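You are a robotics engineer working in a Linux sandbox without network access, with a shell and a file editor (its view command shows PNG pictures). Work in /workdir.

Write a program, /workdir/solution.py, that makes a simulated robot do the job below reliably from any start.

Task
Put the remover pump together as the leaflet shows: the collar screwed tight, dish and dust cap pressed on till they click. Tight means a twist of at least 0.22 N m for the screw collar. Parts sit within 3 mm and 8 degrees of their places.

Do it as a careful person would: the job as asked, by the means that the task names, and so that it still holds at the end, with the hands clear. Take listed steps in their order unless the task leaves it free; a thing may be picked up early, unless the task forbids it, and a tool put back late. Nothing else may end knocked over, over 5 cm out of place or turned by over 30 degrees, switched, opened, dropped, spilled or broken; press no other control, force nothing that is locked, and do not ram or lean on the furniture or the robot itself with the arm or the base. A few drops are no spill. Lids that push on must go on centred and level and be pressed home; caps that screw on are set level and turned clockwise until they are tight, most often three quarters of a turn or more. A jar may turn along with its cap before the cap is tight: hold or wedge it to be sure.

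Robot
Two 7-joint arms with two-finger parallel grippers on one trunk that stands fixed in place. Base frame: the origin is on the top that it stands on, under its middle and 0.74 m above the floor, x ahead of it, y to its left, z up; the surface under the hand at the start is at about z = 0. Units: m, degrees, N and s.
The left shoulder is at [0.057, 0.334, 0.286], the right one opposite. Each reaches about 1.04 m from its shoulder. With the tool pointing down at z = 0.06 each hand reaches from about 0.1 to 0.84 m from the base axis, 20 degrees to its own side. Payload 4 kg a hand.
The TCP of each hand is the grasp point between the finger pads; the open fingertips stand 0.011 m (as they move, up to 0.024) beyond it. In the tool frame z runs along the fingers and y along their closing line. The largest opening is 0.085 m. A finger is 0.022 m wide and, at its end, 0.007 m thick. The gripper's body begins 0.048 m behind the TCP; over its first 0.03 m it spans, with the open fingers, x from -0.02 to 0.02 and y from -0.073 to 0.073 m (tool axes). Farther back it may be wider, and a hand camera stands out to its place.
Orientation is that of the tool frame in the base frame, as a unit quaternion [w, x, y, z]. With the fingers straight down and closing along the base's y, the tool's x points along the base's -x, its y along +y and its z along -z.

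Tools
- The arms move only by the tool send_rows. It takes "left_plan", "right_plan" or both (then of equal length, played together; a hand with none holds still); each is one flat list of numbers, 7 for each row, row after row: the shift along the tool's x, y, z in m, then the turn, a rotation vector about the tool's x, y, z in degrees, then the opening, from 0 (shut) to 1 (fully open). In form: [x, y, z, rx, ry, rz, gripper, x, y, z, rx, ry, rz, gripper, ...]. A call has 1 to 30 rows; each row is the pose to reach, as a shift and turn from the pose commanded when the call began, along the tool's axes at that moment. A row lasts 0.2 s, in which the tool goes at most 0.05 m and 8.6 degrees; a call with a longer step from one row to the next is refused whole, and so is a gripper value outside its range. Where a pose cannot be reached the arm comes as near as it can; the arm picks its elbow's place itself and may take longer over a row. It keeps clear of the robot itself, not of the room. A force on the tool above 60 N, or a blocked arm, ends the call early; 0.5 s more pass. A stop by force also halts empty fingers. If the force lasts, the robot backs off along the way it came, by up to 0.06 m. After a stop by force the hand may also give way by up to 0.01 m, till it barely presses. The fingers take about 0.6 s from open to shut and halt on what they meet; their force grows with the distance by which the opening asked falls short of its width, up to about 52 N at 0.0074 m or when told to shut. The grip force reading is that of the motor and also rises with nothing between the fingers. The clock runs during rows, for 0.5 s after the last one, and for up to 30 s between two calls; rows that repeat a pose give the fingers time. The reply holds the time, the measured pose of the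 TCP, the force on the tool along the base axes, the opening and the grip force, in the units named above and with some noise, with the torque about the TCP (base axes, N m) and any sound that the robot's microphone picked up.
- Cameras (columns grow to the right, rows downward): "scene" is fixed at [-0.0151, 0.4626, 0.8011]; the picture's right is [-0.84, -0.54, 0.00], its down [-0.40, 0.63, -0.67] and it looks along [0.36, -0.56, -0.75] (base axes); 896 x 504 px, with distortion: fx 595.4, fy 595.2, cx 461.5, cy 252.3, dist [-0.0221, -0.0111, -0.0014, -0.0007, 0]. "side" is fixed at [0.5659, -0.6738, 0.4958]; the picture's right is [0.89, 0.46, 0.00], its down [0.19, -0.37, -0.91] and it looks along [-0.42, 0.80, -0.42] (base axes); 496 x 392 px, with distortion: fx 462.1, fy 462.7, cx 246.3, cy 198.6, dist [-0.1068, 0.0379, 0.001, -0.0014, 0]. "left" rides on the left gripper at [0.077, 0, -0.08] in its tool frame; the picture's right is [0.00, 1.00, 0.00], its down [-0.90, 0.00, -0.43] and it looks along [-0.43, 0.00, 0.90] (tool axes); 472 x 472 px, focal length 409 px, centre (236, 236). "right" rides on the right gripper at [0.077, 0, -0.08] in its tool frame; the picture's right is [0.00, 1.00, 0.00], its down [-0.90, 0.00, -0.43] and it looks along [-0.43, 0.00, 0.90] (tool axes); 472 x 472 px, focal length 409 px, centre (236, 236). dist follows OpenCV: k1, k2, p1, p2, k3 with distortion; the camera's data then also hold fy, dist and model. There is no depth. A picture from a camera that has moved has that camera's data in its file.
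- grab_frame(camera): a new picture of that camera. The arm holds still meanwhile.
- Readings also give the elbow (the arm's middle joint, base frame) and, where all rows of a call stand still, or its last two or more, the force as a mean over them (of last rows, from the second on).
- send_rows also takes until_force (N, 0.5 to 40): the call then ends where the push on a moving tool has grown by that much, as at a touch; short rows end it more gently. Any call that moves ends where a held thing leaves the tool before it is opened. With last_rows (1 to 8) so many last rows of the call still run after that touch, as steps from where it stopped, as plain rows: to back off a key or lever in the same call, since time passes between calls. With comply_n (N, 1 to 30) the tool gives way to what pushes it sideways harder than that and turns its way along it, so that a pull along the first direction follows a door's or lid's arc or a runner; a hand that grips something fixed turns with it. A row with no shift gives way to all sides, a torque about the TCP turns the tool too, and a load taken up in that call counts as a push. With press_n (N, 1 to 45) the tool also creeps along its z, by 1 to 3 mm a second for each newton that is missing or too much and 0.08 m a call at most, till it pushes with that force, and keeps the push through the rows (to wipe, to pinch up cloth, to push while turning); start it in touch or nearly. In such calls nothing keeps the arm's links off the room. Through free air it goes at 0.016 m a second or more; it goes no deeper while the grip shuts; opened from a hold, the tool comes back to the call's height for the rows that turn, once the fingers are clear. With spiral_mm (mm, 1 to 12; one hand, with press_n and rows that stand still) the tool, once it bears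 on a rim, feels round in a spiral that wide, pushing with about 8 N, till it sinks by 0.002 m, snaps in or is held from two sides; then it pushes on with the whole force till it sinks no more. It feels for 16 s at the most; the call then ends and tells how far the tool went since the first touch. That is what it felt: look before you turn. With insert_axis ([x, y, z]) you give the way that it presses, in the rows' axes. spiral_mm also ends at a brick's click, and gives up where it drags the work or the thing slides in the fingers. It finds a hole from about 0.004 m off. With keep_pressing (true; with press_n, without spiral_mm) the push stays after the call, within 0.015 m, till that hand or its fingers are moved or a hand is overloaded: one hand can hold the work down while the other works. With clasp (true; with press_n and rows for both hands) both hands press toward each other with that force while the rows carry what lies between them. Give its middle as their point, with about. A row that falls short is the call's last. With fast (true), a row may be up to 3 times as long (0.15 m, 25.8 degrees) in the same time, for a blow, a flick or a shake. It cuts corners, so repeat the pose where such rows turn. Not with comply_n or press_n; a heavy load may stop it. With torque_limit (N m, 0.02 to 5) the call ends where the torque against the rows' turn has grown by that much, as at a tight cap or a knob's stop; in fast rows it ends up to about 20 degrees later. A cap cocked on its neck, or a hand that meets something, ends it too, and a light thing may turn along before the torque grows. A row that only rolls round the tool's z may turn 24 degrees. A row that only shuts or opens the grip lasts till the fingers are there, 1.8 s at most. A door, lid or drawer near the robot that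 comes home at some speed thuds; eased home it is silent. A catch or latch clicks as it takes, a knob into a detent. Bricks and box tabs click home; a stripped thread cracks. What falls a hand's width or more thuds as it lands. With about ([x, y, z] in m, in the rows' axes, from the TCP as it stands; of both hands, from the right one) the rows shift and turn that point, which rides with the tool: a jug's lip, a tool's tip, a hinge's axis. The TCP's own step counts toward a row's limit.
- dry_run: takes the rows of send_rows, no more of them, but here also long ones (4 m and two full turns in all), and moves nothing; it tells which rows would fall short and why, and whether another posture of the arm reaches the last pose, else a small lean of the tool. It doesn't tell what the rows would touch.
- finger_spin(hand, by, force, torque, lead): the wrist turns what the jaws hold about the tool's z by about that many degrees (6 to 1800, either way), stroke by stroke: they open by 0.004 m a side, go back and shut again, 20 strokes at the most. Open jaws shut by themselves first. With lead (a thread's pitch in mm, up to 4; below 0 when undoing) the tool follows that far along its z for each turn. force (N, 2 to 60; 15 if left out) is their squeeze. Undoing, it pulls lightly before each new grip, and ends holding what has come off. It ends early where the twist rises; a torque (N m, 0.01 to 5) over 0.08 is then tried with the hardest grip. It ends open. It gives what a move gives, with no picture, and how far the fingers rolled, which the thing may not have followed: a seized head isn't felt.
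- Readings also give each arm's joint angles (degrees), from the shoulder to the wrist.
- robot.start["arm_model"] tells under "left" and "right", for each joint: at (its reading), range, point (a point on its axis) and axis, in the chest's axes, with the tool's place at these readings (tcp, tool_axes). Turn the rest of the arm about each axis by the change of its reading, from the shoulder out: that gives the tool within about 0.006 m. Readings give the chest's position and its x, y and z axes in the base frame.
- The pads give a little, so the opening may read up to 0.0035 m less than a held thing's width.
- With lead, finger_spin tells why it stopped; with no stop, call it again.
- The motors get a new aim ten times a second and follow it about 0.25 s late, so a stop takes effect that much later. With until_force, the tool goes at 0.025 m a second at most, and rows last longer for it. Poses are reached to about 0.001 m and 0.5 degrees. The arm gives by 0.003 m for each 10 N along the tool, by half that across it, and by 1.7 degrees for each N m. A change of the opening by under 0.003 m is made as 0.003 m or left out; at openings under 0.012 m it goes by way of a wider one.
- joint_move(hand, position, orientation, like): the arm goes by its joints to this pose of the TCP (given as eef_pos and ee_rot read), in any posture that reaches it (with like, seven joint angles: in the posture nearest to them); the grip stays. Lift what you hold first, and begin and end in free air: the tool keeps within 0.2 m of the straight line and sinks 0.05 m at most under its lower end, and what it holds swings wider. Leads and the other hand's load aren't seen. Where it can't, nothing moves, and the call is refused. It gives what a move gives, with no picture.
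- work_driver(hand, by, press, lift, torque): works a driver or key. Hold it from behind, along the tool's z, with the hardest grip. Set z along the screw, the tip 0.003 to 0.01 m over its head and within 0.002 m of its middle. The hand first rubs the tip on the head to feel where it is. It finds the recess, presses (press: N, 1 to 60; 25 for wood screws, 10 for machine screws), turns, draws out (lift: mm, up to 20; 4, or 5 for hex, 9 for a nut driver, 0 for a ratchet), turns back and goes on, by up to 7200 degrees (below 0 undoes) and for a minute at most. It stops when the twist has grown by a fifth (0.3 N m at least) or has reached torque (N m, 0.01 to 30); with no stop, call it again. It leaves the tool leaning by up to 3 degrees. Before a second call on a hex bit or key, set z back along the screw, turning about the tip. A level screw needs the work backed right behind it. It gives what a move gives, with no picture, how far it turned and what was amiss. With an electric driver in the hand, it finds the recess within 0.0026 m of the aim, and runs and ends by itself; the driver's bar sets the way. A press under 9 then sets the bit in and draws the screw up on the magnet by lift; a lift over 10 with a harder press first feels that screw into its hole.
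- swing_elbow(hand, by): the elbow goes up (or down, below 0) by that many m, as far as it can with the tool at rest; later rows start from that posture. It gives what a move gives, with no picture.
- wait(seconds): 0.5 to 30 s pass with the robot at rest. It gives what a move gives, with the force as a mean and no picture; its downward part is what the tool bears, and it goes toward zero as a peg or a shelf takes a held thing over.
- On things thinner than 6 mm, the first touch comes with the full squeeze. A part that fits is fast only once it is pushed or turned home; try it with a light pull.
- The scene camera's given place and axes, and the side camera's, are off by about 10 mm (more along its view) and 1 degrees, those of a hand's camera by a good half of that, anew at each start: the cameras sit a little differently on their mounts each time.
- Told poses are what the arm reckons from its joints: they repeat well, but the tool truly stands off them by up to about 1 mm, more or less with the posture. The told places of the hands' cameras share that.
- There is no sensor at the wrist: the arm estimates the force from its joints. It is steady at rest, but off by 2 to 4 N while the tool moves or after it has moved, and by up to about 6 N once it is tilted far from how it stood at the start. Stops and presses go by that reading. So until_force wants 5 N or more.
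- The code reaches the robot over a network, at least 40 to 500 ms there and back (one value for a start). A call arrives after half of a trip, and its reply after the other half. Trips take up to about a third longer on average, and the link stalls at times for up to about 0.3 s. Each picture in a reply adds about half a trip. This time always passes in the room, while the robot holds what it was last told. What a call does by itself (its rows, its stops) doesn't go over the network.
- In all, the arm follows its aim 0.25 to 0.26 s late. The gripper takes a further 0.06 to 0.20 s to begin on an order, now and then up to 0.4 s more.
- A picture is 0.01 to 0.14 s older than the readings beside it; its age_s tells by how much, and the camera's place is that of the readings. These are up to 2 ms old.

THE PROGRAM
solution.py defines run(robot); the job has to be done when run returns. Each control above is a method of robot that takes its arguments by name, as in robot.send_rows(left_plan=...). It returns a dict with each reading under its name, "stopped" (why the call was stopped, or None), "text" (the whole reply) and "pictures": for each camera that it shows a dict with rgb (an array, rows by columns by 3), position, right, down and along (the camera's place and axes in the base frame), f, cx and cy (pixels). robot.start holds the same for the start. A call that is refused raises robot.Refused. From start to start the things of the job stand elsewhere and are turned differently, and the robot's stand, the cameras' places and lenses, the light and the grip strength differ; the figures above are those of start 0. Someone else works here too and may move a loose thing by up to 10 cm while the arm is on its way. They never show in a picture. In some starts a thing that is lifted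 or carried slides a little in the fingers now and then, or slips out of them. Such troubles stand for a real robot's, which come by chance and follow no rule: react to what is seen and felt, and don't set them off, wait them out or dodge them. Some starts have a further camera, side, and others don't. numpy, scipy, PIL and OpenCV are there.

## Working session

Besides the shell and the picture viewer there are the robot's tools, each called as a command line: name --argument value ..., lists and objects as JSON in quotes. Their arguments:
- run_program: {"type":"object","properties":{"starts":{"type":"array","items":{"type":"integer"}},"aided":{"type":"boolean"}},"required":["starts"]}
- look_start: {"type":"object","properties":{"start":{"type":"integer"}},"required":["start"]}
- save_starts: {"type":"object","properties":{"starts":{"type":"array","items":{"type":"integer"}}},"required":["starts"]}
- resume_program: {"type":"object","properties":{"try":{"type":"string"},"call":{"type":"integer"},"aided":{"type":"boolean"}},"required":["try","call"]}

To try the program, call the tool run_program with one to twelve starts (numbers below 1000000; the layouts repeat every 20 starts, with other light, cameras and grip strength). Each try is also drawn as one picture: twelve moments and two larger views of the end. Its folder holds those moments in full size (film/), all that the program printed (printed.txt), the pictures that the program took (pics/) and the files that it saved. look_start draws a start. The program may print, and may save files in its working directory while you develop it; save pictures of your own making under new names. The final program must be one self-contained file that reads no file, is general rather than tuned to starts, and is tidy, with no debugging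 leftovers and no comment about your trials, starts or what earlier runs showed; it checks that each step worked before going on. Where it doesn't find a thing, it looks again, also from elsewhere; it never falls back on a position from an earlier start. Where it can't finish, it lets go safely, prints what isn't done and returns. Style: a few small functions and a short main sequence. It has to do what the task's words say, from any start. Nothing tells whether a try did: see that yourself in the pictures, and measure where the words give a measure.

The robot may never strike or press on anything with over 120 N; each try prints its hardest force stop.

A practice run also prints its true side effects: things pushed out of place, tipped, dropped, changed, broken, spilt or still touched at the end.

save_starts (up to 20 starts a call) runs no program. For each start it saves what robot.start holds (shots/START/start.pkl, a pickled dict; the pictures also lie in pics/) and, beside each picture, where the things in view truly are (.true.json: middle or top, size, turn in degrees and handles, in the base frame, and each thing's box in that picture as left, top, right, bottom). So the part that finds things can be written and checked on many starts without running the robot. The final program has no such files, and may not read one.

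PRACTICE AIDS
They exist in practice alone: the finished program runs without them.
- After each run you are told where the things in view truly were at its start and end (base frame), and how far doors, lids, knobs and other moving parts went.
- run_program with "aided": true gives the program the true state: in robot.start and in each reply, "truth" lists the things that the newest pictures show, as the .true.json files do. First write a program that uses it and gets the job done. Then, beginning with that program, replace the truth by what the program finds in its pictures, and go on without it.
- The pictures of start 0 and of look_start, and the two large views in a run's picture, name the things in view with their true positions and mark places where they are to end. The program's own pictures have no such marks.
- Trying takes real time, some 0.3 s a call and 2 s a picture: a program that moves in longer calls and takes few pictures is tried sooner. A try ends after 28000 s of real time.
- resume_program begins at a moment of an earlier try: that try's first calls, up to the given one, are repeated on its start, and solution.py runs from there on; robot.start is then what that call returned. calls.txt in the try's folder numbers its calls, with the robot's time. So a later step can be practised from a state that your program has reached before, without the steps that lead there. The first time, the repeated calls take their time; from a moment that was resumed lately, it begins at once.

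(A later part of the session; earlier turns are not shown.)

View /workdir/runs/078_start409/film.png

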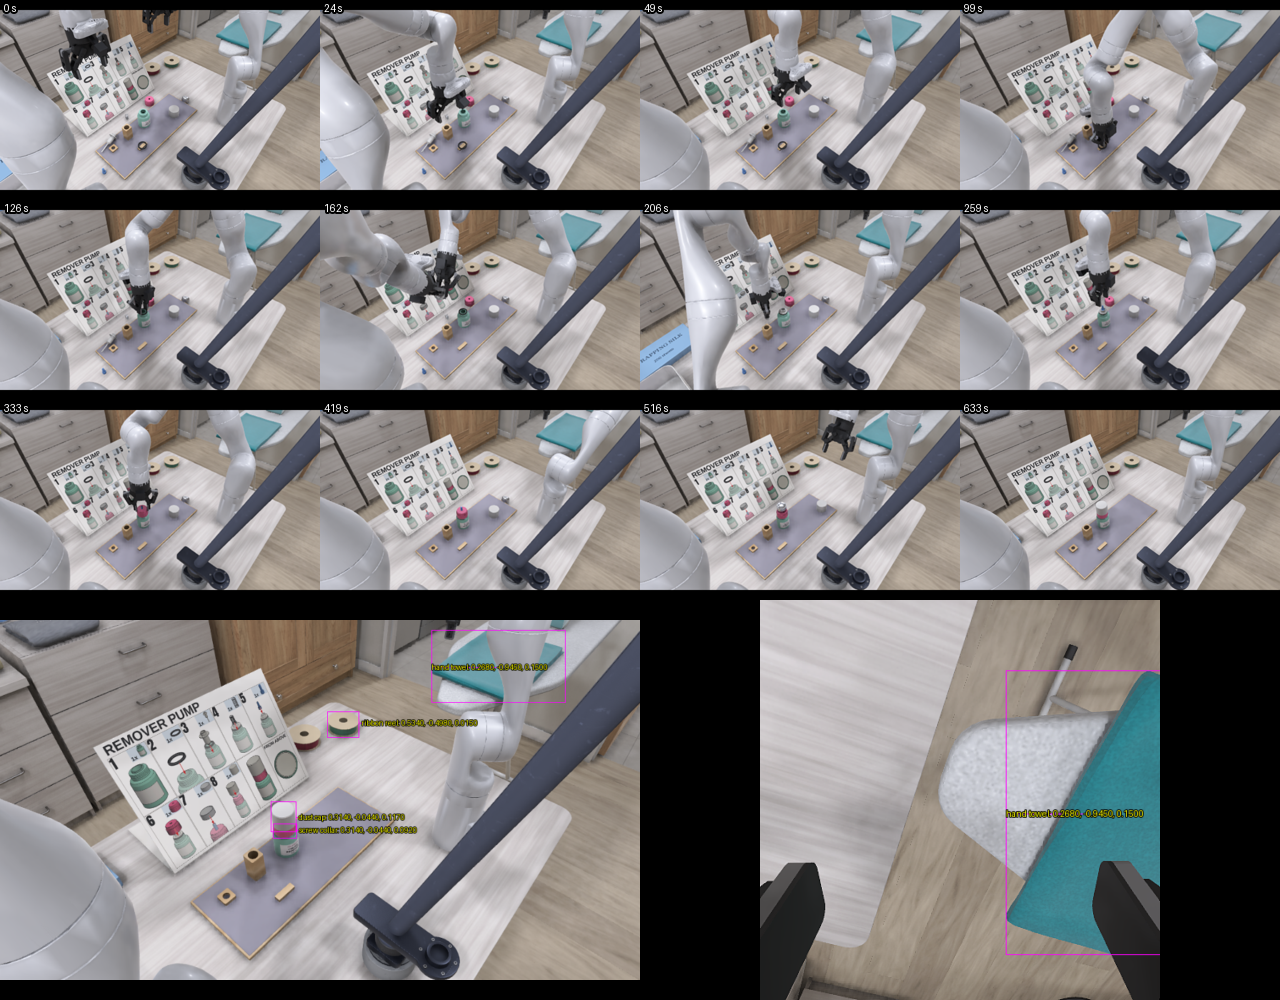

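View /workdir/runs/078_start405/film.png

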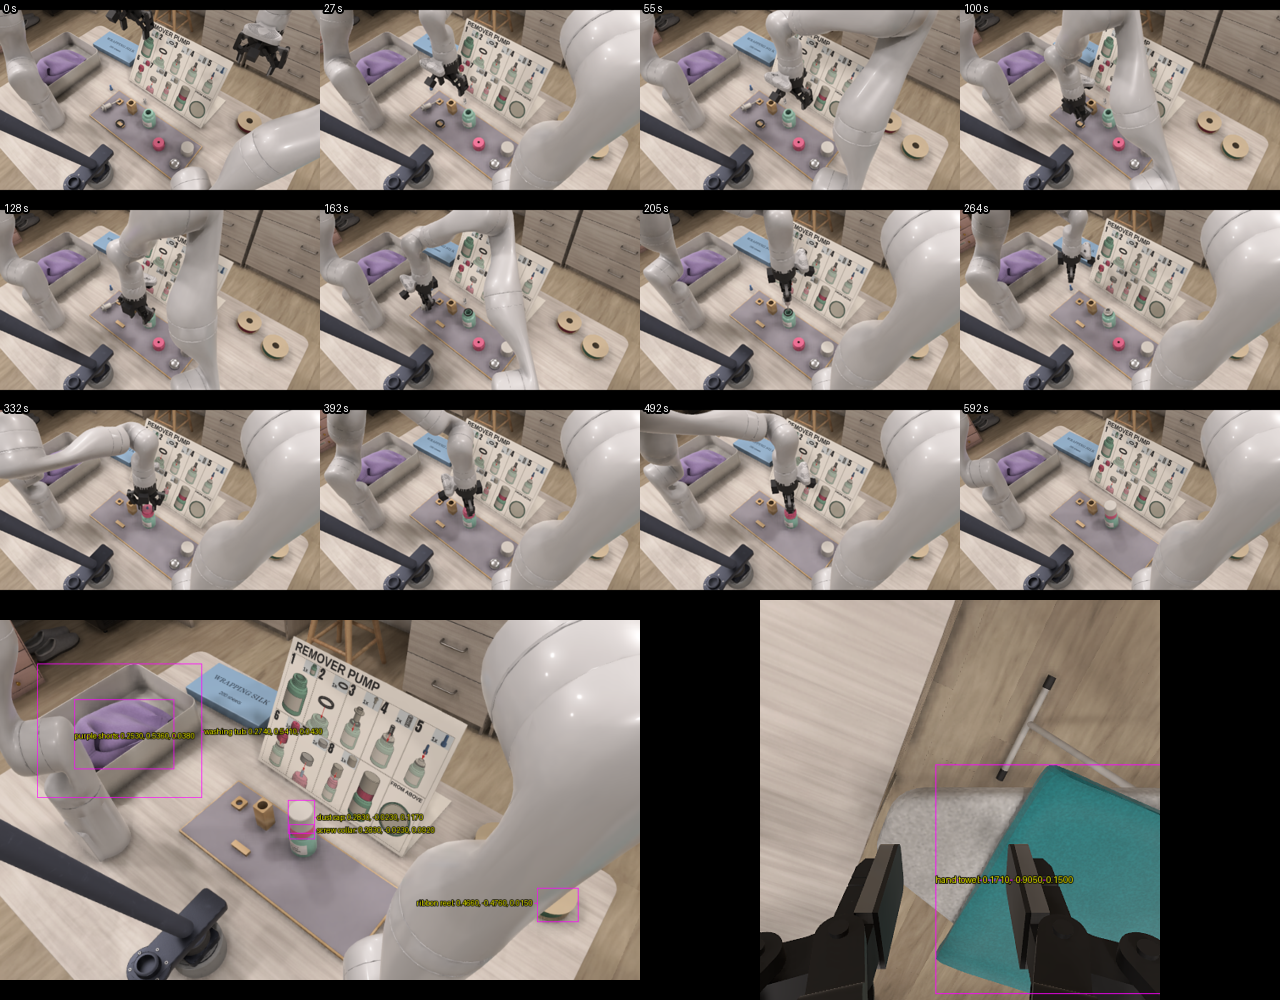

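```bash
cd /workdir && sed -n 420,900p solution.py
```

```text
    def __init__(self, views, colour=plain, blur=1.3):
        self.views, self.levels, self.fields = views, {}, []
        for view in views:
            size = view.lab.shape[1::-1]
            pixels = np.mgrid[2:size[0]:4, 2:size[1]:4].T
            rays = np.dstack([(pixels - view.centre) / view.focal, np.ones(pixels.shape[:2])])
            clear = cv2.resize(np.float32(view.shows(carry(view.pose, rays.reshape(-1, 3)))).reshape(rays.shape[:2]), size)
            near = cv2.dilate(np.float32(colour(view)), np.ones((5, 5)))
            grain = cv2.GaussianBlur(view.grain * near[..., None], (0, 0), blur) * clear[..., None]
            c, s = doubled(unit(view.pose[:2, 0]))
            self.fields.append(np.float32(np.dstack([grain @ [c, s], grain @ [s, -c], clear])))

    def level(self, k):
        """Two maps of edge direction, 4 k mm above the table."""
        if k not in self.levels:
            cells = np.array([[1, 1], [3, 1], [3, 3], [1, 3]]) * self.SIZE / 4
            corners, total = np.c_[self.CORNER + cells * self.CELL, np.full(4, 4 * k * MM)], 0
            for view, field in zip(self.views, self.fields):
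                warp = cv2.getPerspectiveTransform(np.float32(view.project(corners)), np.float32(cells[:, ::-1]))
                total = total + cv2.warpPerspective(field, warp, self.SIZE[::-1].tolist())
            self.levels[k] = [np.pad(total[..., c] / (total[..., 2] + .5), self.BORDER) for c in (0, 1)]
        return self.levels[k]

    def shifted(self, layer, point):
        """What a bordered map holds under a point of a thing, for each place of that thing."""
        i, j = round(point[0] / self.CELL) + self.BORDER, round(point[1] / self.CELL) + self.BORDER
        return layer[i:i + self.SIZE[0], j:j + self.SIZE[1]]

    def relief(self, floor, points):
        """A bordered map of the heights that a thing could rest on."""
        heights, cells = np.float32(floor(self.PLACES)), np.int32((points[:, :2] - self.CORNER) / self.CELL + .5)
        inside = ((cells >= 0) & (cells < self.SIZE)).all(1)
        np.maximum.at(heights, tuple(cells[inside].T), points[inside, 2])
        return np.pad(cv2.erode(cv2.dilate(heights, np.ones((5, 5))), np.ones((7, 7))), self.BORDER)

    def score(self, shape, rest, relief):
        """How well a thing that rests this way matches at each place; zero where it would float or sink in."""
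        points, tangents = shape.edges(carry(inverse(rest), Z * .4), 3 * MM)
        weights, score = -doubled(tangents @ rest[:3, :3].T), np.zeros(self.SIZE, np.float32)
        for point, pair in zip(carry(rest, points), weights / (np.linalg.norm(weights, axis=1).sum() + 5)):
            for layer, weight in zip(self.level(round(point[2] / 4 / MM)), pair):
                cv2.scaleAdd(self.shifted(layer, point), weight, score, score)
        if relief is None:
            return score
        skin = carry(rest, shape.skin)
        low = skin[np.argsort(skin[:, 2])[:len(skin) // 2]]
        lift = np.max([self.shifted(relief, point) - float(point[2]) for point in low[::len(low) // 24]], 0)
        return score * (np.abs(lift) < 4 * MM)

    def candidates(self, shape, rests, relief=None):
        """Poses of a thing at different places, the likeliest first."""
        best, which = np.zeros(self.SIZE, np.float32), np.zeros(self.SIZE, int)
        for k, rest in enumerate(rests):
            score = self.score(shape, rest, relief)
            which[score > best], best = k, np.maximum(best, score)
        peaks = sorted(zip(*np.nonzero((best == cv2.dilate(best, np.ones((7, 7)))) & (best > 0))), key=lambda cell: -best[cell])
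        return (frame([*self.PLACES[cell], 0]) @ rests[which[cell]] for cell in peaks)


def resting(shape, tilt, floors):
    """Poses of a thing about the origin, tilted in all directions, with its lowest point on each floor."""
    lever = shape.height / 2 * np.sin(np.radians(tilt)) + shape.radius * (.2 if 0 < tilt < 180 else 0)
    yaws = np.linspace(0, 360, int(8 * np.sqrt(lever / MM)) + 1, endpoint=False)
    poses = [turn(Z * yaw) @ turn(Y * tilt) @ frame(-Z * shape.height / 2) for yaw in yaws]
    return [frame(Z * (floor - carry(pose, shape.skin)[:, 2].min())) @ pose for pose in poses for floor in floors]


def distinctness(shape, pose, views, others):
    """A thing's agreement, marked down where a pattern runs on to both sides of it."""
    def beside(way):
        return min(agreement(shape, pose @ frame(sign * 1.25 * way), views, others) for sign in (1, -1))
    across = 2 * shape.radius
    pattern = max(0, beside(Y * across), beside(X * across if abs(pose[2, 2]) > .7 else Z * shape.height))
    return agreement(shape, pose, views, others) - pattern / 2


# ---------------------------------------------------------------- the hands

FULL_WIDTH = 0.085
REST_JOINTS = [-50, 8, 0, 90, 0, 80, 70]
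GIVE = 0.3 * MM       # how far the arm yields along the tool for each newton
SPLAY = 0.06 * MM     # and how far that moves the tool away from its shoulder


class Hand:
    """One arm. Its aim is the pose last commanded; held is the pose of its load in the tool frame.

    It is threaded from when a finger goes through a ring till that ring is known to be off it.
    """

    def __init__(self, robot, name):
        self.robot, self.name, self.readings, self.side = robot, name, dict(robot.start), 1 if name == "left" else -1
        self.shoulder, self.rest = np.array([.057, self.side * .334, .286]), downward([.3, self.side * .62, .34], self.side * 160)
        self.aim, self.opening, self.mount, self.fumbles = self.pose, FULL_WIDTH, np.eye(4), 0
        self.load = self.held = self.grip = None
        self.snapped = self.calibrated = self.missed = self.threaded = False

    def reading(self, key):
        return np.array(self.readings[f"{self.name}_{key}"])

    @property
    def pose(self):
        return frame(self.reading("eef_pos"), Rotation.from_quat(np.roll(self.reading("ee_rot"), -1)).as_matrix())

    @property
    def width(self):
        return float(self.reading("grip_width"))

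    def is_empty(self):
        """Whether the jaws have closed as far as they were told to. The force alone may dip with the load still there."""
        return self.width < self.opening + 1.5 * MM and self.reading("grip_force") < 2

    def look(self):
        return View(self.robot.grab_frame(camera=self.name)["pictures"][self.name], self.mount, self.pose, self.width)

    def wrist(self, pose):
        """From the shoulder to the wrist."""
        return carry(pose, -.31 * Z) - self.shoulder

    def posture(self, pose):
        """A pose's tilt, its yaw within the wrist's range, and how far that is wound from the middle of the range."""
        tilt, centre = swing(-Z, pose[:3, 2]), bearing(self.wrist(pose)) + self.side * 145
        wound = (turn_of(inverse(tilt) @ pose @ turn(Y * 180))[2] - centre + 180) % 360 - 180
        return turn_of(tilt), centre + wound, wound

    def strain(self, pose):
        """A cost that rises as a pose nears the arm's limits, or is a long turn away."""
        span, (_, yaw, wound) = np.linalg.norm(self.wrist(pose)), self.posture(pose)
        excess = np.array([(.36 - span) / .04, (span - .62) / .025, (abs(wound) - 100) / 14])
        return (np.maximum(excess, 0) ** 2).sum() + abs(yaw - self.posture(self.aim)[1]) / 300

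    def path(self, goals, stride, sweep):
        """Poses on straight lines through the goals, turning the way that the wrist allows."""
        marks, poses = [np.hstack([pose[:3, 3], *self.posture(pose)[:2]]) for pose in (self.aim, *goals)], []
        for start, end in zip(marks, marks[1:]):
            way = end - start
            count = max(np.linalg.norm(way[:3]) / stride, (np.linalg.norm(way[3:6]) + abs(way[6])) / sweep)
            poses += [downward(s[:3], s[6], s[3:6]) for s in np.linspace(start, end, int(np.ceil(count)) + 1)[1:]]
        return poses or [goals[-1]]

    def plan(self, poses):
        """The rows that lead through the poses."""
        rows, last = [], np.zeros(3)
        for step in inverse(self.aim) @ np.array(poses):
            vector = turn_of(step)
            last = vector - 360 * unit(vector) if np.linalg.norm(vector - last) > 200 else vector
            rows += [*step[:3, 3], *last, self.opening / FULL_WIDTH]
        return {self.name + "_plan": [float(number) for number in rows]}

    def reaches(self, *goals):
        return "would fall short" not in self.robot.dry_run(**self.plan(self.path(goals, .2, 40)))["text"]

    def send(self, poses, **options):
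        """One call of rows. Tells whether it ran to its end, and keeps the aim in step with the measured pose."""
        self.readings = self.robot.send_rows(**self.plan(poses), **options)
        self.snapped |= "snap" in self.readings["text"] or "click" in self.readings["text"]
        miss, far = inverse(poses[-1]) @ self.pose, np.linalg.norm((poses[-1] - self.aim)[:3, 3])
        close = np.linalg.norm(miss[:3, 3]) < .004 + far / 100 and np.linalg.norm(turn_of(miss)) < 3
        arrived = close and not self.readings["stopped"]
        self.aim = poses[-1] @ frame(min(.3 + 2 * far, 1) * miss[:3, 3]) @ turn(.3 * turn_of(miss)) if arrived else self.pose
        return arrived

    def move(self, *goals, stride=.04, **options):
        poses = self.path(goals, stride, 8.2)
        arrived = all(self.send(poses[k:k + 20], **options) for k in range(0, len(poses), 20))
        if self.load and self.is_empty():
            self.load.pose = None
            self.load = None
            raise Slip("it slipped out of the fingers")
        return arrived

    def go(self, *goals):
        if not self.move(*goals):
            raise Mishap("the arm was stopped on its way")

    def feel(self, goal):
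        """Go slowly till something is touched, and tell whether it was."""
        return not self.move(goal, stride=2.5 * MM, until_force=5)

    def set_jaws(self, opening):
        self.opening = min(max(opening, 0), FULL_WIDTH)
        self.send([self.aim] * 4)

    def roll(self, by, step, **options):
        """Turn about the tool's z, clockwise seen from above."""
        return self.send([self.aim @ turn(Z * a) for a in np.linspace(0, by, int(abs(by) / step) + 2)[1:]], **options)

    def press(self, force):
        """Build up a push along the tool, drawing in against the arm's splay."""
        inward = -unit(self.wrist(self.aim) * (1, 1, 0)) * SPLAY * max(force - self.reading("force")[2], 0)
        self.send([frame(inward * min(k / 4, 1)) @ self.aim for k in range(1, 10)], press_n=force)

    def ease(self):
        """Take a push off again."""
        way = unit(self.wrist(self.aim) * (1, 1, 0)) * SPLAY + Z * GIVE
        for _ in range(4):
            if self.readings["stopped"] or self.reading("force")[2] < 5:
                break
            self.send([frame(way * self.reading("force")[2] * share) @ self.aim for share in (.5, 1, 1)])
        self.aim = self.pose

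    def is_wound_up(self):
        first, second = self.reading("joint angles")[:2]
        return abs(first) > 110 or second < -20

    def unfold(self):
        """Rise and go by the joints to the resting place, in the posture that all else starts from."""
        for height in (.37,) if self.load else (.37, .45, .53):
            self.move(frame(Z * max(height - self.aim[2, 3], 0)) @ self.aim)
            with contextlib.suppress(self.robot.Refused):
                self.readings = self.robot.joint_move(
                    hand=self.name, position=self.rest[:3, 3].tolist(), like=REST_JOINTS,
                    orientation=np.roll(Rotation.from_matrix(self.rest[:3, :3]).as_quat(), 1).tolist())
                self.aim = self.pose
                break
        self.move(self.rest)


# ---------------------------------------------------------------- the scene

# A way to hold a part, in mm and degrees: the pitch of the tool (0 from the top, 90 from the side, 180 from the foot),
# the height of the pads on the part, its width there, how far the fingertips reach past, and the offset from its axis.
Grip = namedtuple("Grip", "pitch height width depth offset", defaults=(5, 0))
Option = namedtuple("Option", "cost hand tool opening grip held", defaults=(None, None))

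HEADINGS = [turn(Z * yaw) for yaw in np.arange(-30, 31, 1.5)]
UNDERSIDE_PROOF = {COLLAR: .25, DISH: .42, CAP: .08}
MARGINS = np.array([7, 9, 12, 14] * 2 + [20] * 3) * MM


class Thing:
    """Something that rests at one of some tilts. Its pose is None while unknown; sure is the agreement that proves it."""

    def __init__(self, name, shape, colour=plain, tilts=(0,), sure=.3, solid=None):
        self.name, self.shape, self.colour, self.tilts, self.sure, self.solid = name, shape, colour, tilts, sure, solid
        self.pose, self.not_at, self.bare = None, [], shape

    def points(self):
        return carry(self.pose, self.shape.skin if self.solid is None else self.solid)

    def freedom(self, pose):
        """How far a fit may move it: what stands flat stays flat."""
        if self.solid is not None:
            return play(6, 0, 0, 2)
        return play(4, .3, 0) if is_flat(pose) else play(4, 2, 6, 6)


class Part(Thing):
    """Heights are those of its foot over the bottle's foot: where it lands, where it is home, and where it is now."""

    def __init__(self, name, shape, colour, tilts, grips, lands, seat, squeeze=4, slack=12, push=0, finish=None, sure=.3):
        super().__init__(name, shape, colour, tilts, sure)
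        self.grips, self.push, self.finish = grips, push, finish
        self.lands, self.seat, self.squeeze, self.slack = np.array([lands, seat, squeeze, slack]) * MM
        self.height, self.fast, self.checked, self.handled = None, False, False, False
        self.tries, self.pushes, self.drags, self.failed_grasps = 0, 0, 0, []

    def is_home(self):
        return self.checked and (self.finish is None or self.fast and self.height < self.seat + 2 * MM)


class Scene:
    """What is known of the table, and how the hands move over it."""

    def __init__(self, robot, parts):
        self.hands, self.parts, self.surveys = (Hand(robot, "left"), Hand(robot, "right")), parts, 0
        self.hand = None
        self.board = Thing("work board", BOARD, solid=BOARD_SOLID)
        self.leaflet = Thing("leaflet", LEAFLET, solid=LEAFLET_SOLID, sure=.25)
        self.bottle = Thing("bottle", BOTTLE, green)

    def floor(self, points):
        """The height of the table, the board or the bar under each point."""
        local, height = (points[..., :2] - self.board.pose[:2, 3]) @ self.board.pose[:2, :2] / MM, 0
        for centre, half, level in BOARD_LEVELS:
            height = np.where((np.abs(local - centre) < half).all(-1), level * MM, height)
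        return height

    def dip(self, tool, *widths):
        """How far the fingers would reach into the floor, at any of the openings."""
        points = carry(tool, np.vstack([gripper_points(width, 3) for width in widths]))
        return max((self.floor(points) - points[:, 2]).max(), 0)

    def things(self):
        """All that stands by itself, the easiest to tell apart first."""
        loose = [part for part in self.parts if part.height is None and all(hand.load is not part for hand in self.hands)]
        loose.sort(key=lambda part: (part.colour in (plain, glinting), -len(part.shape.skin)))
        return [self.board, self.bottle, self.leaflet, *loose]

    def known(self, *but):
        return [thing for thing in self.things() if thing.pose is not None and thing not in but]

    def others(self, but):
        return [(thing.shape, thing.pose) for thing in self.known(but)]

    def obstacles(self, *but):
        return np.vstack([np.zeros((0, 3)), *(thing.points() for thing in self.known(*but))])

    def stack(self, but=None):
        """The shape of the bottle with the parts that are on it."""
        return Round(*BOTTLE.sections, *(section + (0, part.height / MM) for part in self.parts
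                                         if part.height is not None and part is not but for section in part.shape.sections))

    # -- seeing

    def refined(self, thing, pose, views, reaches):
        """A thing's pose fitted to the pictures. One that seems to lean a little on the floor is also tried standing flat."""
        guesses, centre = [pose], middle(thing.shape, pose)
        if pose[2, 2] > .8 and pose[2, 3] < .04 and not is_flat(pose):
            guesses.append(upright(pose, [*centre[:2], self.floor(centre)]))
        poses = [fit([(thing.shape, guess, thing.freedom(guess))], views, reaches)[0] for guess in guesses]
        favour = .03 if reaches is FAR_OFF or angle(poses[0][:3, 2], Z) < 10 else -.05
        return max(poses, key=lambda found: agreement(thing.shape, found, views, self.others(thing)) + favour * is_flat(found))

    def measure(self, thing, views, reaches=CLOSE_UP):
        """Refine the pose of a thing that is in view, or forget it if the pictures don't bear it out."""
        if len(matches(thing.shape, thing.pose, views, self.others(thing))) > 45:
            thing.pose = self.refined(thing, thing.pose, views, reaches)
            if agreement(thing.shape, thing.pose, views, self.others(thing)) < thing.sure / (1 if thing in self.things() else 2):
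                thing.not_at.append(thing.pose[:3, 3])
                thing.pose = None
        return thing.pose is not None

    def is_mirage(self, thing, pose, views):
        """Whether the bottle alone explains the edges that are taken for a thing on top of it."""
        on_top = np.hypot(*(pose - self.bottle.pose)[:2, 3]) < .035
        return on_top and evidence((thing.shape, pose), (self.bottle.shape, self.bottle.pose), views) < thing.sure - .3

    def merit(self, thing, pose, views):
        """How likely a loose thing lies like this: by its edges, its colour, the room there and the way to the board."""
        if self.bottle in self.known(thing) and self.is_mirage(thing, pose, views):
            return 0
        enough = .5 if thing is self.bottle else .8
        coloured = colour_share(thing.bare, pose, views, thing.colour, [(thing.shape, pose)]) / enough
        taken = (cKDTree(self.obstacles()).query(carry(pose, thing.shape.skin))[0] < 2.5 * MM).mean()
        outside = np.maximum(np.abs(carry(inverse(self.board.pose), pose[:3, 3])[:2]) - (.2, .32), 0)
        doubts = sum(np.linalg.norm(place - pose[:3, 3]) < .015 for place in thing.not_at)
        odds = min(coloured, 1) ** 2 * np.clip(1.2 - 2 * taken, 0, 1) * np.exp(-outside.sum() / .2)
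        return distinctness(thing.shape, pose, views, self.others(thing)) * odds * .75 ** doubts * (1.06 if is_flat(pose) else 1)

    def guesses(self, thing, chart):
        """The likeliest poses of a thing: on the table in each way that it rests and, once handled, on the bottle."""
        if thing.solid is not None:
            poses = itertools.chain([] if thing.pose is None else [thing.pose], chart.candidates(thing.shape, HEADINGS))
            possible = (pose for pose in poses if thing is self.board or (pose - self.board.pose)[0, 3] > .11)
            yield from itertools.islice(possible, 5)
            return
        relief, floors = chart.relief(self.floor, self.obstacles()), (0, .01, .018) if thing.shape is SEAL else (0, .01)
        for tilt in thing.tilts:
            yield from itertools.islice(chart.candidates(thing.shape, resting(thing.shape, tilt, floors), relief), 3)
        for tilt in (3, 16) if thing in self.parts and thing.handled and self.bottle.pose is not None else ():
            rims = self.bottle.pose[2, 3] + thing.lands + np.array([0, .004])
            poses = chart.candidates(thing.shape, resting(thing.shape, tilt, rims))
            yield from itertools.islice((pose for pose in poses if np.hypot(*(pose - self.bottle.pose)[:2, 3]) < .025), 1)

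    def search(self, thing, views):
        """Find a thing anywhere that is not taken up by the others."""
        colour = thing.colour if thing.bare is thing.shape else plain
        chart = Chart([view for view in views if view.pose[2, 2] < -.98], colour, 1.3 if thing.solid is None else 3)
        poses = [self.refined(thing, pose, views, FAR_OFF) for pose in self.guesses(thing, chart)]
        merits = [self.merit(thing, pose, views) if thing.solid is None else agreement(thing.shape, pose, views)
                  for pose in poses]
        thing.pose = poses[np.argmax(merits)] if max(merits, default=0) > thing.sure / 2 else None
        if thing.shape in UNDERSIDE_PROOF and thing.pose is not None and abs(thing.pose[2, 2]) > .8:
            thing.pose = end_up(thing.shape, thing.pose, chart.views, UNDERSIDE_PROOF[thing.shape])

    def calibrate(self, hand, views):
        """Correct a camera's mount, so that its views of the board and the bottle agree with each other."""
        board = next(Chart(views[:3], plain, 3).candidates(BOARD, HEADINGS), None)
        bottles = [] if board is None else Chart(views[:3], green, 3).candidates(BOTTLE, [frame(Z * .01)])
        bottle = next((pose for pose in bottles if (np.abs(inverse(board) @ pose)[:2, 3] < (.1, .24)).all()), None)
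        if bottle is None:
            raise Mishap("the bottle is not to be seen on the board")
        things, fits = [(BOARD, board, play(10, 0, 0, 3)), (BOTTLE, bottle, play(10, 0, 0))], []
        for depth in range(-21, 15, 7):
            hand.mount[:] = frame(Z * depth * MM)
            poses = fit(things, views, (30, 14, 6, 4, 3, 2, 2, 1.5), hand.mount)
            fits.append(((agreement(BOARD, poses[0], views), agreement(BOTTLE, poses[1], views)), hand.mount.copy(), *poses))
        agreements, hand.mount[:], self.board.pose, self.bottle.pose = max(fits, key=lambda found: sum(found[0]))
        hand.calibrated = min(agreements) > .38
        if not hand.calibrated:
            raise Mishap("the pictures of the board and the bottle do not agree")

    def overhead(self, hand, spots):
        """Pictures straight down, from spots given for the left hand."""
        self.use(hand)
        views = []
        for x, y in spots:
            self.travel(hand, downward([x, hand.side * y, .265], hand.side * 90, X * hand.side * -25.5))
            if hand.load is None and hand.opening < FULL_WIDTH:
                hand.set_jaws(FULL_WIDTH)
            views.append(hand.look())
        return views

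    def survey(self):
        """Look the table over with both hands, each time from other spots, and bring all poses up to date."""
        shift, seen = np.array([(0, 0), (-.04, -.05), (.06, -.03), (0, .05)][self.surveys % 4]), {}
        fresh = [hand for hand in self.hands if not hand.calibrated]
        self.surveys += 1
        for hand in self.hands:
            seen[hand] = self.overhead(hand, np.array([(.31, .37), (.34, .24), (.30, .11)]) + shift)
            if hand in fresh:
                for x, yaw in ((.27, 0), (.34, 180)):
                    hand.go(downward([x, hand.side * .05, .2], hand.side * yaw))
                    seen[hand].append(hand.look())
                self.calibrate(hand, seen[hand])
        self.update(sum(seen.values(), []))
        for hand in fresh:
            fit([(thing.shape, thing.pose, thing.freedom(thing.pose)) for thing in self.known()], seen[hand], mount=hand.mount)

    def update(self, views):
        """Measure what is still in its place and search for the rest. The board's long edges could hide a shift."""
        self.search(self.board, views)
        if self.board.pose is None:
            raise Mishap("the work board is not to be seen")
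        for thing in self.known(self.board):
            self.measure(thing, views, FAR_OFF)
        for thing in self.things():
            if thing.pose is None:
                self.search(thing, views)

    # -- moving

    def route(self, hand, goal):
        """The way to a goal, with the fingers and their load passing over everything."""
        hang = np.linalg.norm(carry(hand.held, hand.load.shape.skin), axis=1).max() if hand.load else 0
        height = max(.16, self.bottle.shape.height + .03 + max(hang, .025))
        return [frame(Z * max(height - pose[2, 3], 0)) @ pose for pose in (hand.aim, goal)] + [goal]

    def travel(self, hand, goal):
        if gaps(goal, hand.opening, self.obstacles()).min() < -MM:
            raise Mishap("there is no room for the hand")
        hand.go(*self.route(hand, goal))

    def park(self, hand):
        if not hand.move(*self.route(hand, hand.rest)) or np.abs(hand.reading("joint angles") - REST_JOINTS).max() > 55:
            hand.unfold()

    def use(self, hand):
        """Give the table to one hand, or to none."""
        if self.hand not in (None, hand):
            self.park(self.hand)
        self.hand = hand

    def limber_up(self):
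        if self.hand.is_wound_up():
            self.park(self.hand)

    def best(self, options, obstacles, back):
        """The option with the most room and the least strain that its arm can reach, coming in along the tool."""
        def cost(option):
            hand, tool = option.hand, option.tool
            x, y, z = carry(inverse(tool), obstacles).T
            near = obstacles[(np.abs(x - .02) < .1) & (np.abs(y) < .09) & (z < .04)]
            crowding = (np.maximum(3 - 3 * gaps(tool, option.opening, near) / MARGINS, 0) ** 3).sum()
            return option.cost + crowding + hand.strain(tool) + hand.strain(tool @ frame(-Z * back)) / 2
        costs = np.array([cost(option) for option in options])
        for _ in options[:40]:
            option = options[costs.argmin()]
            if not any(hand.load for hand in self.hands):
                self.use(option.hand)
            if option.hand.reaches(*self.route(option.hand, option.tool @ frame(-Z * back)), option.tool):
                return option
            likeness = np.exp(-np.array([((other.tool - option.tool) ** 2).sum() for other in options]) / .15)
            costs += np.array([other.hand is option.hand for other in options]) * (.5 + (10 + costs.min()) * likeness)
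        raise Mishap("no hand can reach there")


# ---------------------------------------------------------------- taking a part

def grasps(part, hand, grips):
    """The ways in which a hand could take a part where it is now."""
    axis = part.pose[:3, 2]
    pose = frame(part.pose[:3, 3]) @ turn(Z * bearing(axis)) @ turn(Y * angle(axis, Z))
    ends = [pose, reversed_pose(part.shape, pose)] if part.shape in (SEAL, SPRING) else [pose]
    for grip, lean, sign in itertools.product(grips, range(-36, 37, 12), (1, -1)):
        pads = frame(np.array([0, grip.offset, grip.height]) * MM) @ turn(Y * (180 + sign * grip.pitch + lean))
        held = inverse(pads @ frame(Z * (grip.depth * MM - fingertip(grip.width * MM))))
        opening = grip.width * MM + part.slack
        if (sign > 0 or grip.pitch == 90) and gaps(inverse(held), opening, part.shape.skin).min() > .6 * MM:
```

```bash
cd /workdir && sed -n 900,1383p solution.py
```

```text
        if (sign > 0 or grip.pitch == 90) and gaps(inverse(held), opening, part.shape.skin).min() > .6 * MM:
            for end, roll in itertools.product(ends, range(0, 360, 15)):
                cost = (lean / 15) ** 2 + 6 * part.grips.index(grip)
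                yield Option(cost, hand, end @ turn(Z * roll) @ inverse(held), opening, grip, held)


def sound(hand):
    """Feel for the floor along the tool, and come down again to just above it."""
    start = hand.aim
    hand.feel(start @ frame(Z * 5 * MM))
    depth = min((inverse(start) @ hand.pose)[2, 3] - .9 * MM, 1.5 * MM)
    hand.move(start @ frame(Z * (depth - 8 * MM)), start @ frame(Z * depth), stride=3 * MM)


def take(scene, part, option, back):
    """Come in along the tool, correcting the grasp by two looks, and close the fingers on the part."""
    hand, hover, views = option.hand, option.tool @ frame(-Z * back), []
    hand.opening, width, grasp = option.opening, option.grip.width * MM, inverse(part.pose) @ option.tool
    scene.travel(hand, hover)
    try:
        for distance in (.045, 0):
            views, before = views + [hand.look()], part.pose
            if not scene.measure(part, views[-1:]):
                raise Mishap("it is not where it was")
            shift = np.linalg.norm(middle(part.shape, part.pose) - middle(part.shape, before))
            if part in scene.things() and (shift > 8 * MM or angle(part.pose[:3, 2], before[:3, 2]) > 12):
                raise Mishap("it lies otherwise than it seemed")
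            if len(views) > 1 and shift < 5 * MM:
                part.pose = fit([(part.shape, part.pose, part.freedom(part.pose))], views)[0]
            goal = part.pose @ grasp
            goal = frame(Z * scene.dip(goal, option.opening, width)) @ goal @ frame(-Z * distance)
            if not hand.move(goal, stride=5 * MM, until_force=9) and np.linalg.norm((hand.pose - goal)[:3, 3]) > 3 * MM:
                raise Mishap("something is in the way")
        if part.shape is SEAL:
            hand.threaded = True
            sound(hand)
        hand.set_jaws(width - part.squeeze)
        if abs(hand.width - width) > 2.5 * MM:
            hand.set_jaws(option.opening)
            part.pose, hand.fumbles = None, hand.fumbles + 1
            raise Mishap("the fingers missed it")
    except Mishap:
        part.failed_grasps.append(option.tool)
        hand.move(hover)
        raise
    held = inverse(hand.pose) @ part.pose @ grasp @ option.held
    held[1, 3] = option.held[1, 3]
    hand.load, hand.grip, hand.missed, part.handled = part, option.grip, False, True
    hand.held = frame(held[:3, 3]) @ swing(held[:3, 2], held[:3, 2] * (1, 0, 1)) @ frame(axes=held[:3, :3])


def ways_out(scene, part, length):
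    """Level shifts of a part, and how much each would leave it nearer to the things around it than the best one."""
    points, tree, ways = part.points(), cKDTree(scene.obstacles(part)), circle(length, 0, length / 4)
    room = np.array([np.mean([np.log(tree.query(points + way * k)[0]) for k in (.3, .6, 1)]) for way in ways])
    return ways, room.max() - room


def come_above(scene, part, options, obstacles):
    """Bring the shut fingers to just above the best option, once a close look has shown that the part is there."""
    _, hand, tool, hand.opening, _, _ = scene.best(options, obstacles, .1)
    scene.travel(hand, frame(Z * .11) @ tool)
    if not scene.measure(part, [hand.look()]):
        raise Mishap("it is not where it was")
    scene.travel(hand, frame(Z * .018) @ tool)
    return hand, tool


def drag_clear(scene, part):
    """Draw the part into the open under the shut fingertips; a ring on its edge so that it topples rather than rolls."""
    points, obstacles, (ways, nearness) = part.points(), scene.obstacles(part), ways_out(scene, part, .045)
    rolling = (part.shape is SEAL) * np.linalg.norm(np.cross(unit(ways), part.pose[:3, 2]), axis=1)
    spot, way = points.mean(0), ways[(nearness + 3 * rolling).argmin()]
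    top = points[np.hypot(*(points - spot)[:, :2].T) < .012, 2].max(initial=spot[2])
    options = [Option(0, hand, downward([*spot[:2], top + fingertip(0)], yaw), 0)
               for hand in scene.hands for yaw in range(0, 360, 15)]
    hand, tool = come_above(scene, part, options, np.vstack([obstacles, obstacles - way]))
    hand.feel(frame(-Z * .01) @ tool)
    hand.send([frame(way * max(share, 0)) @ hand.aim for share in np.linspace(-.3, 1, 24)], press_n=7)


def shove_clear(scene, ring):
    """Push a ring into the open with the side of the shut fingers, downhill if it leans."""
    points, options = ring.points(), []
    spot = points.mean(0) * (1, 1, 0)
    tips = spot + circle(14 * MM, 0, 3 * MM)
    for way, nearness in zip(*ways_out(scene, ring, .034)):
        rim = points[np.argsort(points @ way)[:6], 2].mean()
        height = max(rim - 2 * MM, *scene.floor(np.vstack([tips - way * share for share in (0, .35, .7)])))
        cost, start = 30 * nearness + 3 * (points[:, 2].max() - rim) / MM, spot - way + Z * (height + fingertip(0))
        options += [Option(cost, hand, downward(start, yaw), 0)
                    for hand in scene.hands for yaw in bearing(way) + np.arange(0, 360, 90) if height < rim + MM]
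    hand, tool = come_above(scene, ring, options, scene.obstacles(ring))
    if not hand.feel(tool):
        hand.feel(frame(1.15 * (spot - tool[:3, 3] * (1, 1, 0))) @ tool)


def best_grasp(scene, part):
    """The best way for either hand to take a part from where it lies, or None."""
    options = []
    for option in (option for hand in scene.hands for option in grasps(part, hand, part.grips) if option.tool[2, 2] < -.75):
        dip = scene.dip(option.tool, option.opening, option.grip.width * MM) / (option.grip.depth * MM)
        repeats = sum(np.linalg.norm((option.tool - tool)[:3, 2:] * (.04, 1)) < 9 * MM for tool in part.failed_grasps)
        slant, handicap = angle(option.tool[:3, 2], -Z), 2 * option.hand.fumbles + (option.hand is not scene.hand) / 2
        drawbacks = 20 * dip ** 2 + 2 * repeats ** 3 + (slant / 25) ** 2 + handicap
        if dip < .6:
            options.append(option._replace(cost=option.cost + drawbacks))
    with contextlib.suppress(Mishap):
        return scene.best(options, scene.obstacles(part), .13)


def pick(scene, part):
    """Take a part and lift it gently. One that lies awkwardly on the floor is only moved clear."""
    low, stubborn = part.points()[:, 2].min() < .03, part.shape is SEAL and len(part.failed_grasps) > is_flat(part.pose)
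    option = None if low and stubborn else best_grasp(scene, part)
    if low and (option is None or gaps(option.tool, option.opening, scene.obstacles(part)).min() < -3 * MM * part.drags):
        part.drags, part.failed_grasps = part.drags + 1, []
        (shove_clear if part.shape is SEAL and abs(part.pose[2, 2]) > .5 else drag_clear)(scene, part)
        part.pose = None
        raise Mishap("it lay awkwardly, and was moved clear")
    if option is None:
        raise Mishap("no hand can reach it")
    take(scene, part, option, .13)
    option.hand.move(frame(Z * .012) @ option.hand.aim, stride=2 * MM)


def go_over_free_spot(scene, leans=(0,)):
    """Go to where the board has room for the tool at these leans. Gives those poses, with the fingertips on the board."""
    hand, obstacles, options = scene.hand, scene.obstacles(), []
    spots, tip = carry(scene.board.pose, block((-50, -200, 10), (50, 200, 10), 25)), frame(Z * fingertip(hand.width))
    sways, tall = [tip @ turn(Y * lean) @ inverse(tip) for lean in leans], obstacles[obstacles[:, 2] > .035][::5]
    for (spot, room), yaw in itertools.product(zip(spots, cKDTree(obstacles).query(spots + Z * .01)[0] + MM), range(0, 360, 45)):
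        tool = downward(spot, yaw) @ inverse(tip)
        cost = max(hand.strain(tool @ sway) + .05 / max(gaps(tool @ sway, .02, tall).min(), MM) for sway in sways)
        options.append(Option(cost + .2 / room, hand, tool, hand.width + .02))
    tool = scene.best(options, obstacles, .13).tool
    scene.travel(hand, frame(Z * .11) @ tool)
    return [tool @ sway for sway in sways]


def put_down(scene):
    """Lay the held part on a free spot of the board."""
    hand, [tool] = scene.hand, go_over_free_spot(scene)
    hand.feel(frame(-Z * 3 * MM) @ tool)
    hand.load.pose = None
    hand.load = None
    hand.set_jaws(hand.width + .015)
    hand.go(frame(Z * .11) @ tool)


def wipe_off(scene):
    """Rock the fingertips on a free spot of the board, which strips off a ring that clings to one of them."""
    hand = scene.hand
    for tool in go_over_free_spot(scene, (20, -20)):
        hand.move(frame(Z * .012) @ tool)
        hand.set_jaws(.018)
        hand.feel(tool)
        hand.move(frame(Z * .012) @ tool)
    hand.threaded = False


def hold_out(scene, giver, taker):
    """Hold the load out with its top towards the other hand; higher where level hands would bring the elbows down."""
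    pitch, options = angle(giver.held[:3, 2], -Z), []
    heights = (.2, .28) if pitch < 135 else (.38, .44)
    for x, z, yaw, share in itertools.product((.3, .37), heights, range(60, 121, 15), (.45, .55)):
        towards = frame([x, 0, z]) @ turn(Z * taker.side * yaw) @ turn(Y * pitch * share)
        strain = min(taker.strain(towards @ turn(Y * 180) @ frame(-Z * .06) @ turn(Z * yaw)) for yaw in (0, 180))
        for roll in (0, 180):
            tool = towards @ turn(Z * roll) @ frame(axes=giver.held[:3, :3].T)
            if tool[1, 2] * taker.side > 0 and tool[2, 2] < .3:
                options.append(Option(strain + 8 * z, giver, tool, giver.width))
    scene.travel(giver, scene.best(options, scene.obstacles(), 0).tool)


def hand_over(scene, part):
    """Pass the part to the other hand, which takes it from its top."""
    giver, taker = scene.hands[::scene.hand.side]
    try:
        hold_out(scene, giver, taker)
        part.pose = giver.pose @ giver.held
        obstacles = np.vstack([scene.obstacles(), carry(giver.pose, gripper_points(giver.width, 5))])
        take(scene, part, scene.best(list(grasps(part, taker, part.grips[:1])), obstacles, .09), .09)
    except Mishap:
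        scene.park(taker)
        if giver.load:
            put_down(scene)
        raise
    giver.load = None
    giver.set_jaws(giver.width + .02)
    giver.move(giver.aim @ frame(-Z * .07))
    scene.use(taker)


def fetch(scene, part):
    """Get the part into a hand that holds it from its top."""
    if scene.hand.load is not part:
        if part.pose is None:
            raise Mishap("it is not to be seen")
        pick(scene, part)
    if scene.hand.grip.pitch:
        hand_over(scene, part)


# ---------------------------------------------------------------- putting it on the bottle

def sight(scene, part, guesses, freedom, views):
    """Measure the bottle and a part on or over it in the same pictures. Gives the part's pose, or None if it is not there."""
    bottle, shape, stack = scene.bottle, part.shape, scene.stack(but=part)
    found = [fit([(stack, bottle.pose, play(3, .3, 0)), (shape, guess, freedom)], views, CLOSE_UP) for guess in guesses]
    proofs = [evidence((shape, pose), (stack, base), views) - .1 * (k > 0) for k, (base, pose) in enumerate(found)]
    bottle.pose, pose = found[np.argmax(proofs)]
    if part.colour in (dark, glinting):
        there = colour_share(shape, pose, views, part.colour, [(stack, bottle.pose)]) > (.4 if part.colour is dark else .15)
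    else:
        there = max(proofs) > 0
    if agreement(stack, bottle.pose, views, [(shape, pose)]) < (bottle.sure / 2 if there and part.height else bottle.sure):
        bottle.pose = None
        raise Mishap("the bottle is not where it was")
    return pose if there else None


def over_bottle(scene, height):
    """The tool pose that holds the load upright at a height on the bottle's axis."""
    hand = scene.hand
    return upright(hand.aim @ hand.held, carry(scene.bottle.pose, Z * height)) @ inverse(hand.held)


def line_up(scene, part):
    """Carry the held part to just above the bottle and centre it there by sight."""
    hand, entry, centre = scene.hand, scene.bottle.shape.height + 8 * MM, scene.bottle.pose[:3, 3]
    options = [Option(0, hand, frame(centre) @ turn(Z * yaw) @ frame(-centre) @ over_bottle(scene, entry), hand.width)
               for yaw in range(0, 360, 15)]
    scene.travel(hand, scene.best(options, scene.obstacles(scene.bottle), 0).tool)
    slides = [frame(Z * (.018 + down)) @ turn(Y * tilt) @ frame(-Z * .018) for down in (0, .005) for tilt in (0, -10, 10)]
    for look in range(4):
        guesses = [hand.pose @ slide @ hand.held for slide in slides[:1 if look else None]]
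        pose = sight(scene, part, guesses, play(1.5, 1.5, 3), [hand.look()])
        if pose is None:
            put_down(scene)
            raise Mishap("it has shifted in the fingers")
        hand.held = inverse(hand.pose) @ pose
        goal = over_bottle(scene, entry)
        miss = np.linalg.norm((goal - hand.pose)[:2, 3]) / MM + angle(pose[:3, 2], Z) / 2
        hand.go(goal)
        if miss < 1.5:
            break


def lower(scene, part):
    """Lower the held part till it lands. Where it meets an edge instead, feel for the way in close by."""
    hand, above, goal = scene.hand, scene.hand.aim, over_bottle(scene, part.lands - 6 * MM)
    for k, aside in enumerate([np.zeros(3), *circle(.9 * MM, 0, 1)[[0, 3, 6, 1, 4, 7, 2, 5]]]):
        if k:
            hand.go(frame([*(goal[:2, 3] + aside[:2]), hand.pose[2, 3] + 4 * MM], goal[:3, :3]))
        touched = hand.feel(frame(aside) @ goal)
        if not touched and part.shape is not SPRING:
            scene.parts[scene.parts.index(part) - 1].checked = False
            break
        if (hand.pose @ hand.held - scene.bottle.pose)[2, 3] < part.lands + 2.5 * MM:
            return
    hand.go(above)
    if hand.missed:
        put_down(scene)
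    hand.missed = True
    raise Mishap("it did not land on its seat")


def unthread(scene, ring):
    """Draw the finger out of the ring on the bottle. Where either comes along, set it down and rock the finger free."""
    hand, base = scene.hand, scene.bottle.pose
    things = [(BOTTLE, base, play(4, .5, 2)), (ring.shape, base @ frame(Z * ring.lands), play(4, 1, 3))]
    down, tip = hand.aim, frame(Z * fingertip(hand.width))
    for lean in (12, -12, 16, -16):
        before = hand.look()
        hand.move(frame(Z * 7 * MM) @ down, stride=2 * MM)
        after = hand.look()
        rise = after.pose @ inverse(before.pose)
        if all(agreement(shape, rise @ pose, [after]) < agreement(shape, pose, [after]) + .05
               for (shape, _, _), pose in zip(things, fit(things, [before], CLOSE_UP))):
            return
        hand.feel(down)
        hand.move(down @ tip @ turn(Y * lean) @ inverse(tip), down, stride=MM)


def set_on(scene, part):
    """Put the held part on, press it if it clicks on, and let go."""
    hand = scene.hand
    hand.snapped = False
    with contextlib.suppress(Slip):
        lower(scene, part)
    if hand.load and part.push and not hand.snapped:
        hand.press(part.push)
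        hand.ease()
        if not hand.snapped:
            hand.send([frame(Z * 2.5 * MM) @ hand.aim] * 2)
    hand.load, part.height = None, part.lands
    hand.set_jaws(hand.width + part.slack)
    part.fast = hand.snapped and part.push > 0
    if hand.threaded:
        unthread(scene, part)


def tips_over_bottle(scene, height, opening, yaw=None):
    """The pose of the upright tool with its fingertips at a height on the bottle's axis."""
    yaw = scene.hand.posture(scene.hand.aim)[1] if yaw is None else yaw
    return downward(carry(scene.bottle.pose, Z * (height + fingertip(opening))), yaw)


def locate_on_bottle(scene, part, heights, views):
    """Note how high the part sits. One that is askew or gone counts as loose again."""
    scene.bottle.pose = fit([(scene.stack(), scene.bottle.pose, play(6, 0, 0))], views, (30, 12, 5, 3))[0]
    part.pose = sight(scene, part, [scene.bottle.pose @ frame(Z * height) for height in heights], play(1, 2, 3), views)
    part.height = None
    if part.pose is not None:
        place = carry(inverse(scene.bottle.pose), part.pose[:3, 3])
        if np.hypot(*place[:2]) < 2.5 * MM and angle(part.pose[:3, 2], Z) < 6 and place[2] < part.lands + 2.5 * MM:
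            part.height = place[2]
    scene.bottle.shape = scene.stack()
    if part.height is None:
        raise Mishap("it does not sit on the bottle")


def go_over_bottle(scene):
    options = [Option(2 * (hand is not scene.hand), hand, tips_over_bottle(scene, .15, FULL_WIDTH, yaw), FULL_WIDTH)
               for hand in scene.hands for yaw in range(0, 360, 30)]
    option = scene.best(options, scene.obstacles(), 0)
    scene.travel(option.hand, option.tool)


def inspect(scene, part):
    """Look at the part on the bottle from the side and from above."""
    hand, views = scene.hand, []
    above = tips_over_bottle(scene, max(scene.stack().height, part.lands + part.shape.height) + .02, hand.opening)
    hand.go(frame(Z * (above - hand.aim)[2, 3]) @ hand.aim)
    hand.opening = max(hand.opening, .05)
    for goal in (above, above @ frame(-X * .06)):
        hand.go(goal)
        views.append(hand.look())
    locate_on_bottle(scene, part, sorted({part.height, part.seat}), views)
    part.checked, hand.threaded = True, False


def push_home(scene, part):
    """Press on the part's rim with both fingertips. If it is to click, press harder till it does or proves to be down."""
    hand, top = scene.hand, part.height + part.shape.height
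    hand.opening, hand.snapped = 2 * part.shape.radius - 9 * MM, False
    hand.go(tips_over_bottle(scene, top + .02, hand.opening))
    hand.feel(tips_over_bottle(scene, top - 5 * MM, hand.opening))
    for force in (25, 45) if part.push else (22,):
        if not hand.snapped:
            hand.press(force)
    if part.pushes and not hand.snapped:
        hand.send([frame(-Z * 3 * MM) @ hand.aim] * 3)
    hand.ease()
    hand.move(frame(Z * .01) @ hand.aim)
    part.pushes += 1
    part.fast |= hand.snapped or not part.push or part.pushes > 2 and part.height < part.seat + MM


def screw_tight(scene, part):
    """Turn the collar down stroke by stroke, then tighten it while a hard push keeps the bottle from turning."""
    hand, pitch = scene.hand, 3 * MM
    hand.opening = .062
    for _ in range(10):
        _, yaw, wound = hand.posture(hand.aim)
        hand.go(tips_over_bottle(scene, part.height + .0218, .041))
        hand.roll(wound - 125, 20)
        locate_on_bottle(scene, part, [part.height], [hand.look()])
        hand.go(tips_over_bottle(scene, part.height + .0218, .041))
        hand.set_jaws(.03)
        left = (part.height - part.seat) / pitch * 360
        if left > 140:
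            hand.press(20)
            hand.roll(min(left - 70, 250), 15, press_n=20)
            part.height -= min(left - 70, 250) / 360 * pitch
        else:
            part.fast = tighten(hand)
        hand.ease()
        hand.set_jaws(.062)
        if part.fast:
            return


def tighten(hand):
    """Turn on in short steps till the twist has been high twice running."""
    hand.press(44)
    idle, high = hand.reading("moment")[2], 0
    for _ in range(8):
        hand.roll(30, 5, press_n=44, torque_limit=.45)
        tripped = "torque" in str(hand.readings["stopped"])
        high = high + 1 if tripped or hand.reading("moment")[2] - idle > .32 else 0
        if high == 2:
            return True
        if hand.readings["stopped"]:
            hand.press(44)
    return False


# ---------------------------------------------------------------- the job

def pump_parts():
    """The parts in the leaflet's order."""
    return [
        Part("seal", SEAL, dark, (0, 18, 40, 70, 90), [Grip(0, 3, 10, 2.5, 13.2)],
             lands=80, seat=78, squeeze=3, slack=8, finish=push_home),
        Part("barrel", BARREL, plain, (72, 80, 92), [Grip(0, 84, 20), Grip(90, 60, 20, 8), Grip(90, 26, 5, 4)],
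             lands=7, seat=7),
        Part("spring", SPRING, glinting, (0, 90), [Grip(0, 23, 13.3), Grip(90, 4, 13.3)],
             lands=83.5, seat=56, sure=.12),
        Part("plunger", PLUNGER, blue, (0, 97), [Grip(0, 25, 8), Grip(90, 4.6, 14.2, 4.5)],
             lands=84, seat=84),
        Part("collar", COLLAR, pink, (0, 18, 90, 107, 180), [Grip(0, 13, 47), Grip(90, 5, 47, 8), Grip(180, 7, 47)],
             lands=75.5, seat=66.5, squeeze=8, finish=screw_tight),
        Part("dish", DISH, plain, (0, 22, 180), [Grip(0, 10, 39), Grip(180, 4, 39)],
             lands=109.5, seat=107.5, squeeze=8, push=24, finish=push_home),
        Part("cap", CAP, plain, (0, 16, 90, 180), [Grip(0, 27, 48), Grip(90, 6, 48, 8), Grip(180, 10, 48)],
             lands=89, seat=87, squeeze=8, push=24, finish=push_home),
    ]


def recover(scene):
    """Find out afresh how things stand. A hand with a load only looks for the bottle, or takes up a new posture."""
    if any(hand.threaded and not hand.load for hand in scene.hands):
        wipe_off(scene)
    scene.use(next((hand for hand in scene.hands if hand.load), None))
    bottle = scene.bottle
    if scene.hand is None:
        scene.survey()
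    elif bottle.pose is None:
        scene.search(bottle, scene.overhead(scene.hand, [(.3, .22), (.34, .13), (.3, .04)]))
        if bottle.pose is None:
            put_down(scene)
    elif not scene.hand.missed:
        scene.park(scene.hand)
    if bottle.pose is None:
        raise Mishap("the bottle is not to be seen")


def advance(scene, part):
    """Take the next step with a part, and look at what came of it."""
    if scene.hand.load not in (None, part):
        put_down(scene)
    scene.limber_up()
    if part.height is None:
        fetch(scene, part)
        scene.limber_up()
        line_up(scene, part)
        set_on(scene, part)
    else:
        go_over_bottle(scene)
        if part.checked:
            part.checked = False
            part.finish(scene, part)
    inspect(scene, part)


def assemble(scene, troubles):
    """Work on the first part that is not home, till all are or one has taken too many tries."""
    unsure = True
    while (part := next((part for part in scene.parts if not part.is_home()), None)) and part.tries < 24:
        part.tries += 1
        try:
            if unsure:
                recover(scene)
            unsure = False
            advance(scene, part)
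        except troubles as trouble:
            print(f"Trouble with the {part.name}: {trouble}")
            unsure = True


def run(robot):
    scene, troubles = Scene(robot, pump_parts()), (Mishap, robot.Refused)
    for hand in scene.hands:
        hand.unfold()
    assemble(scene, troubles)
    with contextlib.suppress(*troubles):
        if scene.hand.load:
            put_down(scene)
    with contextlib.suppress(*troubles):
        scene.use(None)
    left = [part.name for part in scene.parts if not part.is_home()]
    print("Not done: " + ", ".join(left) if left else "The pump is assembled.")
```

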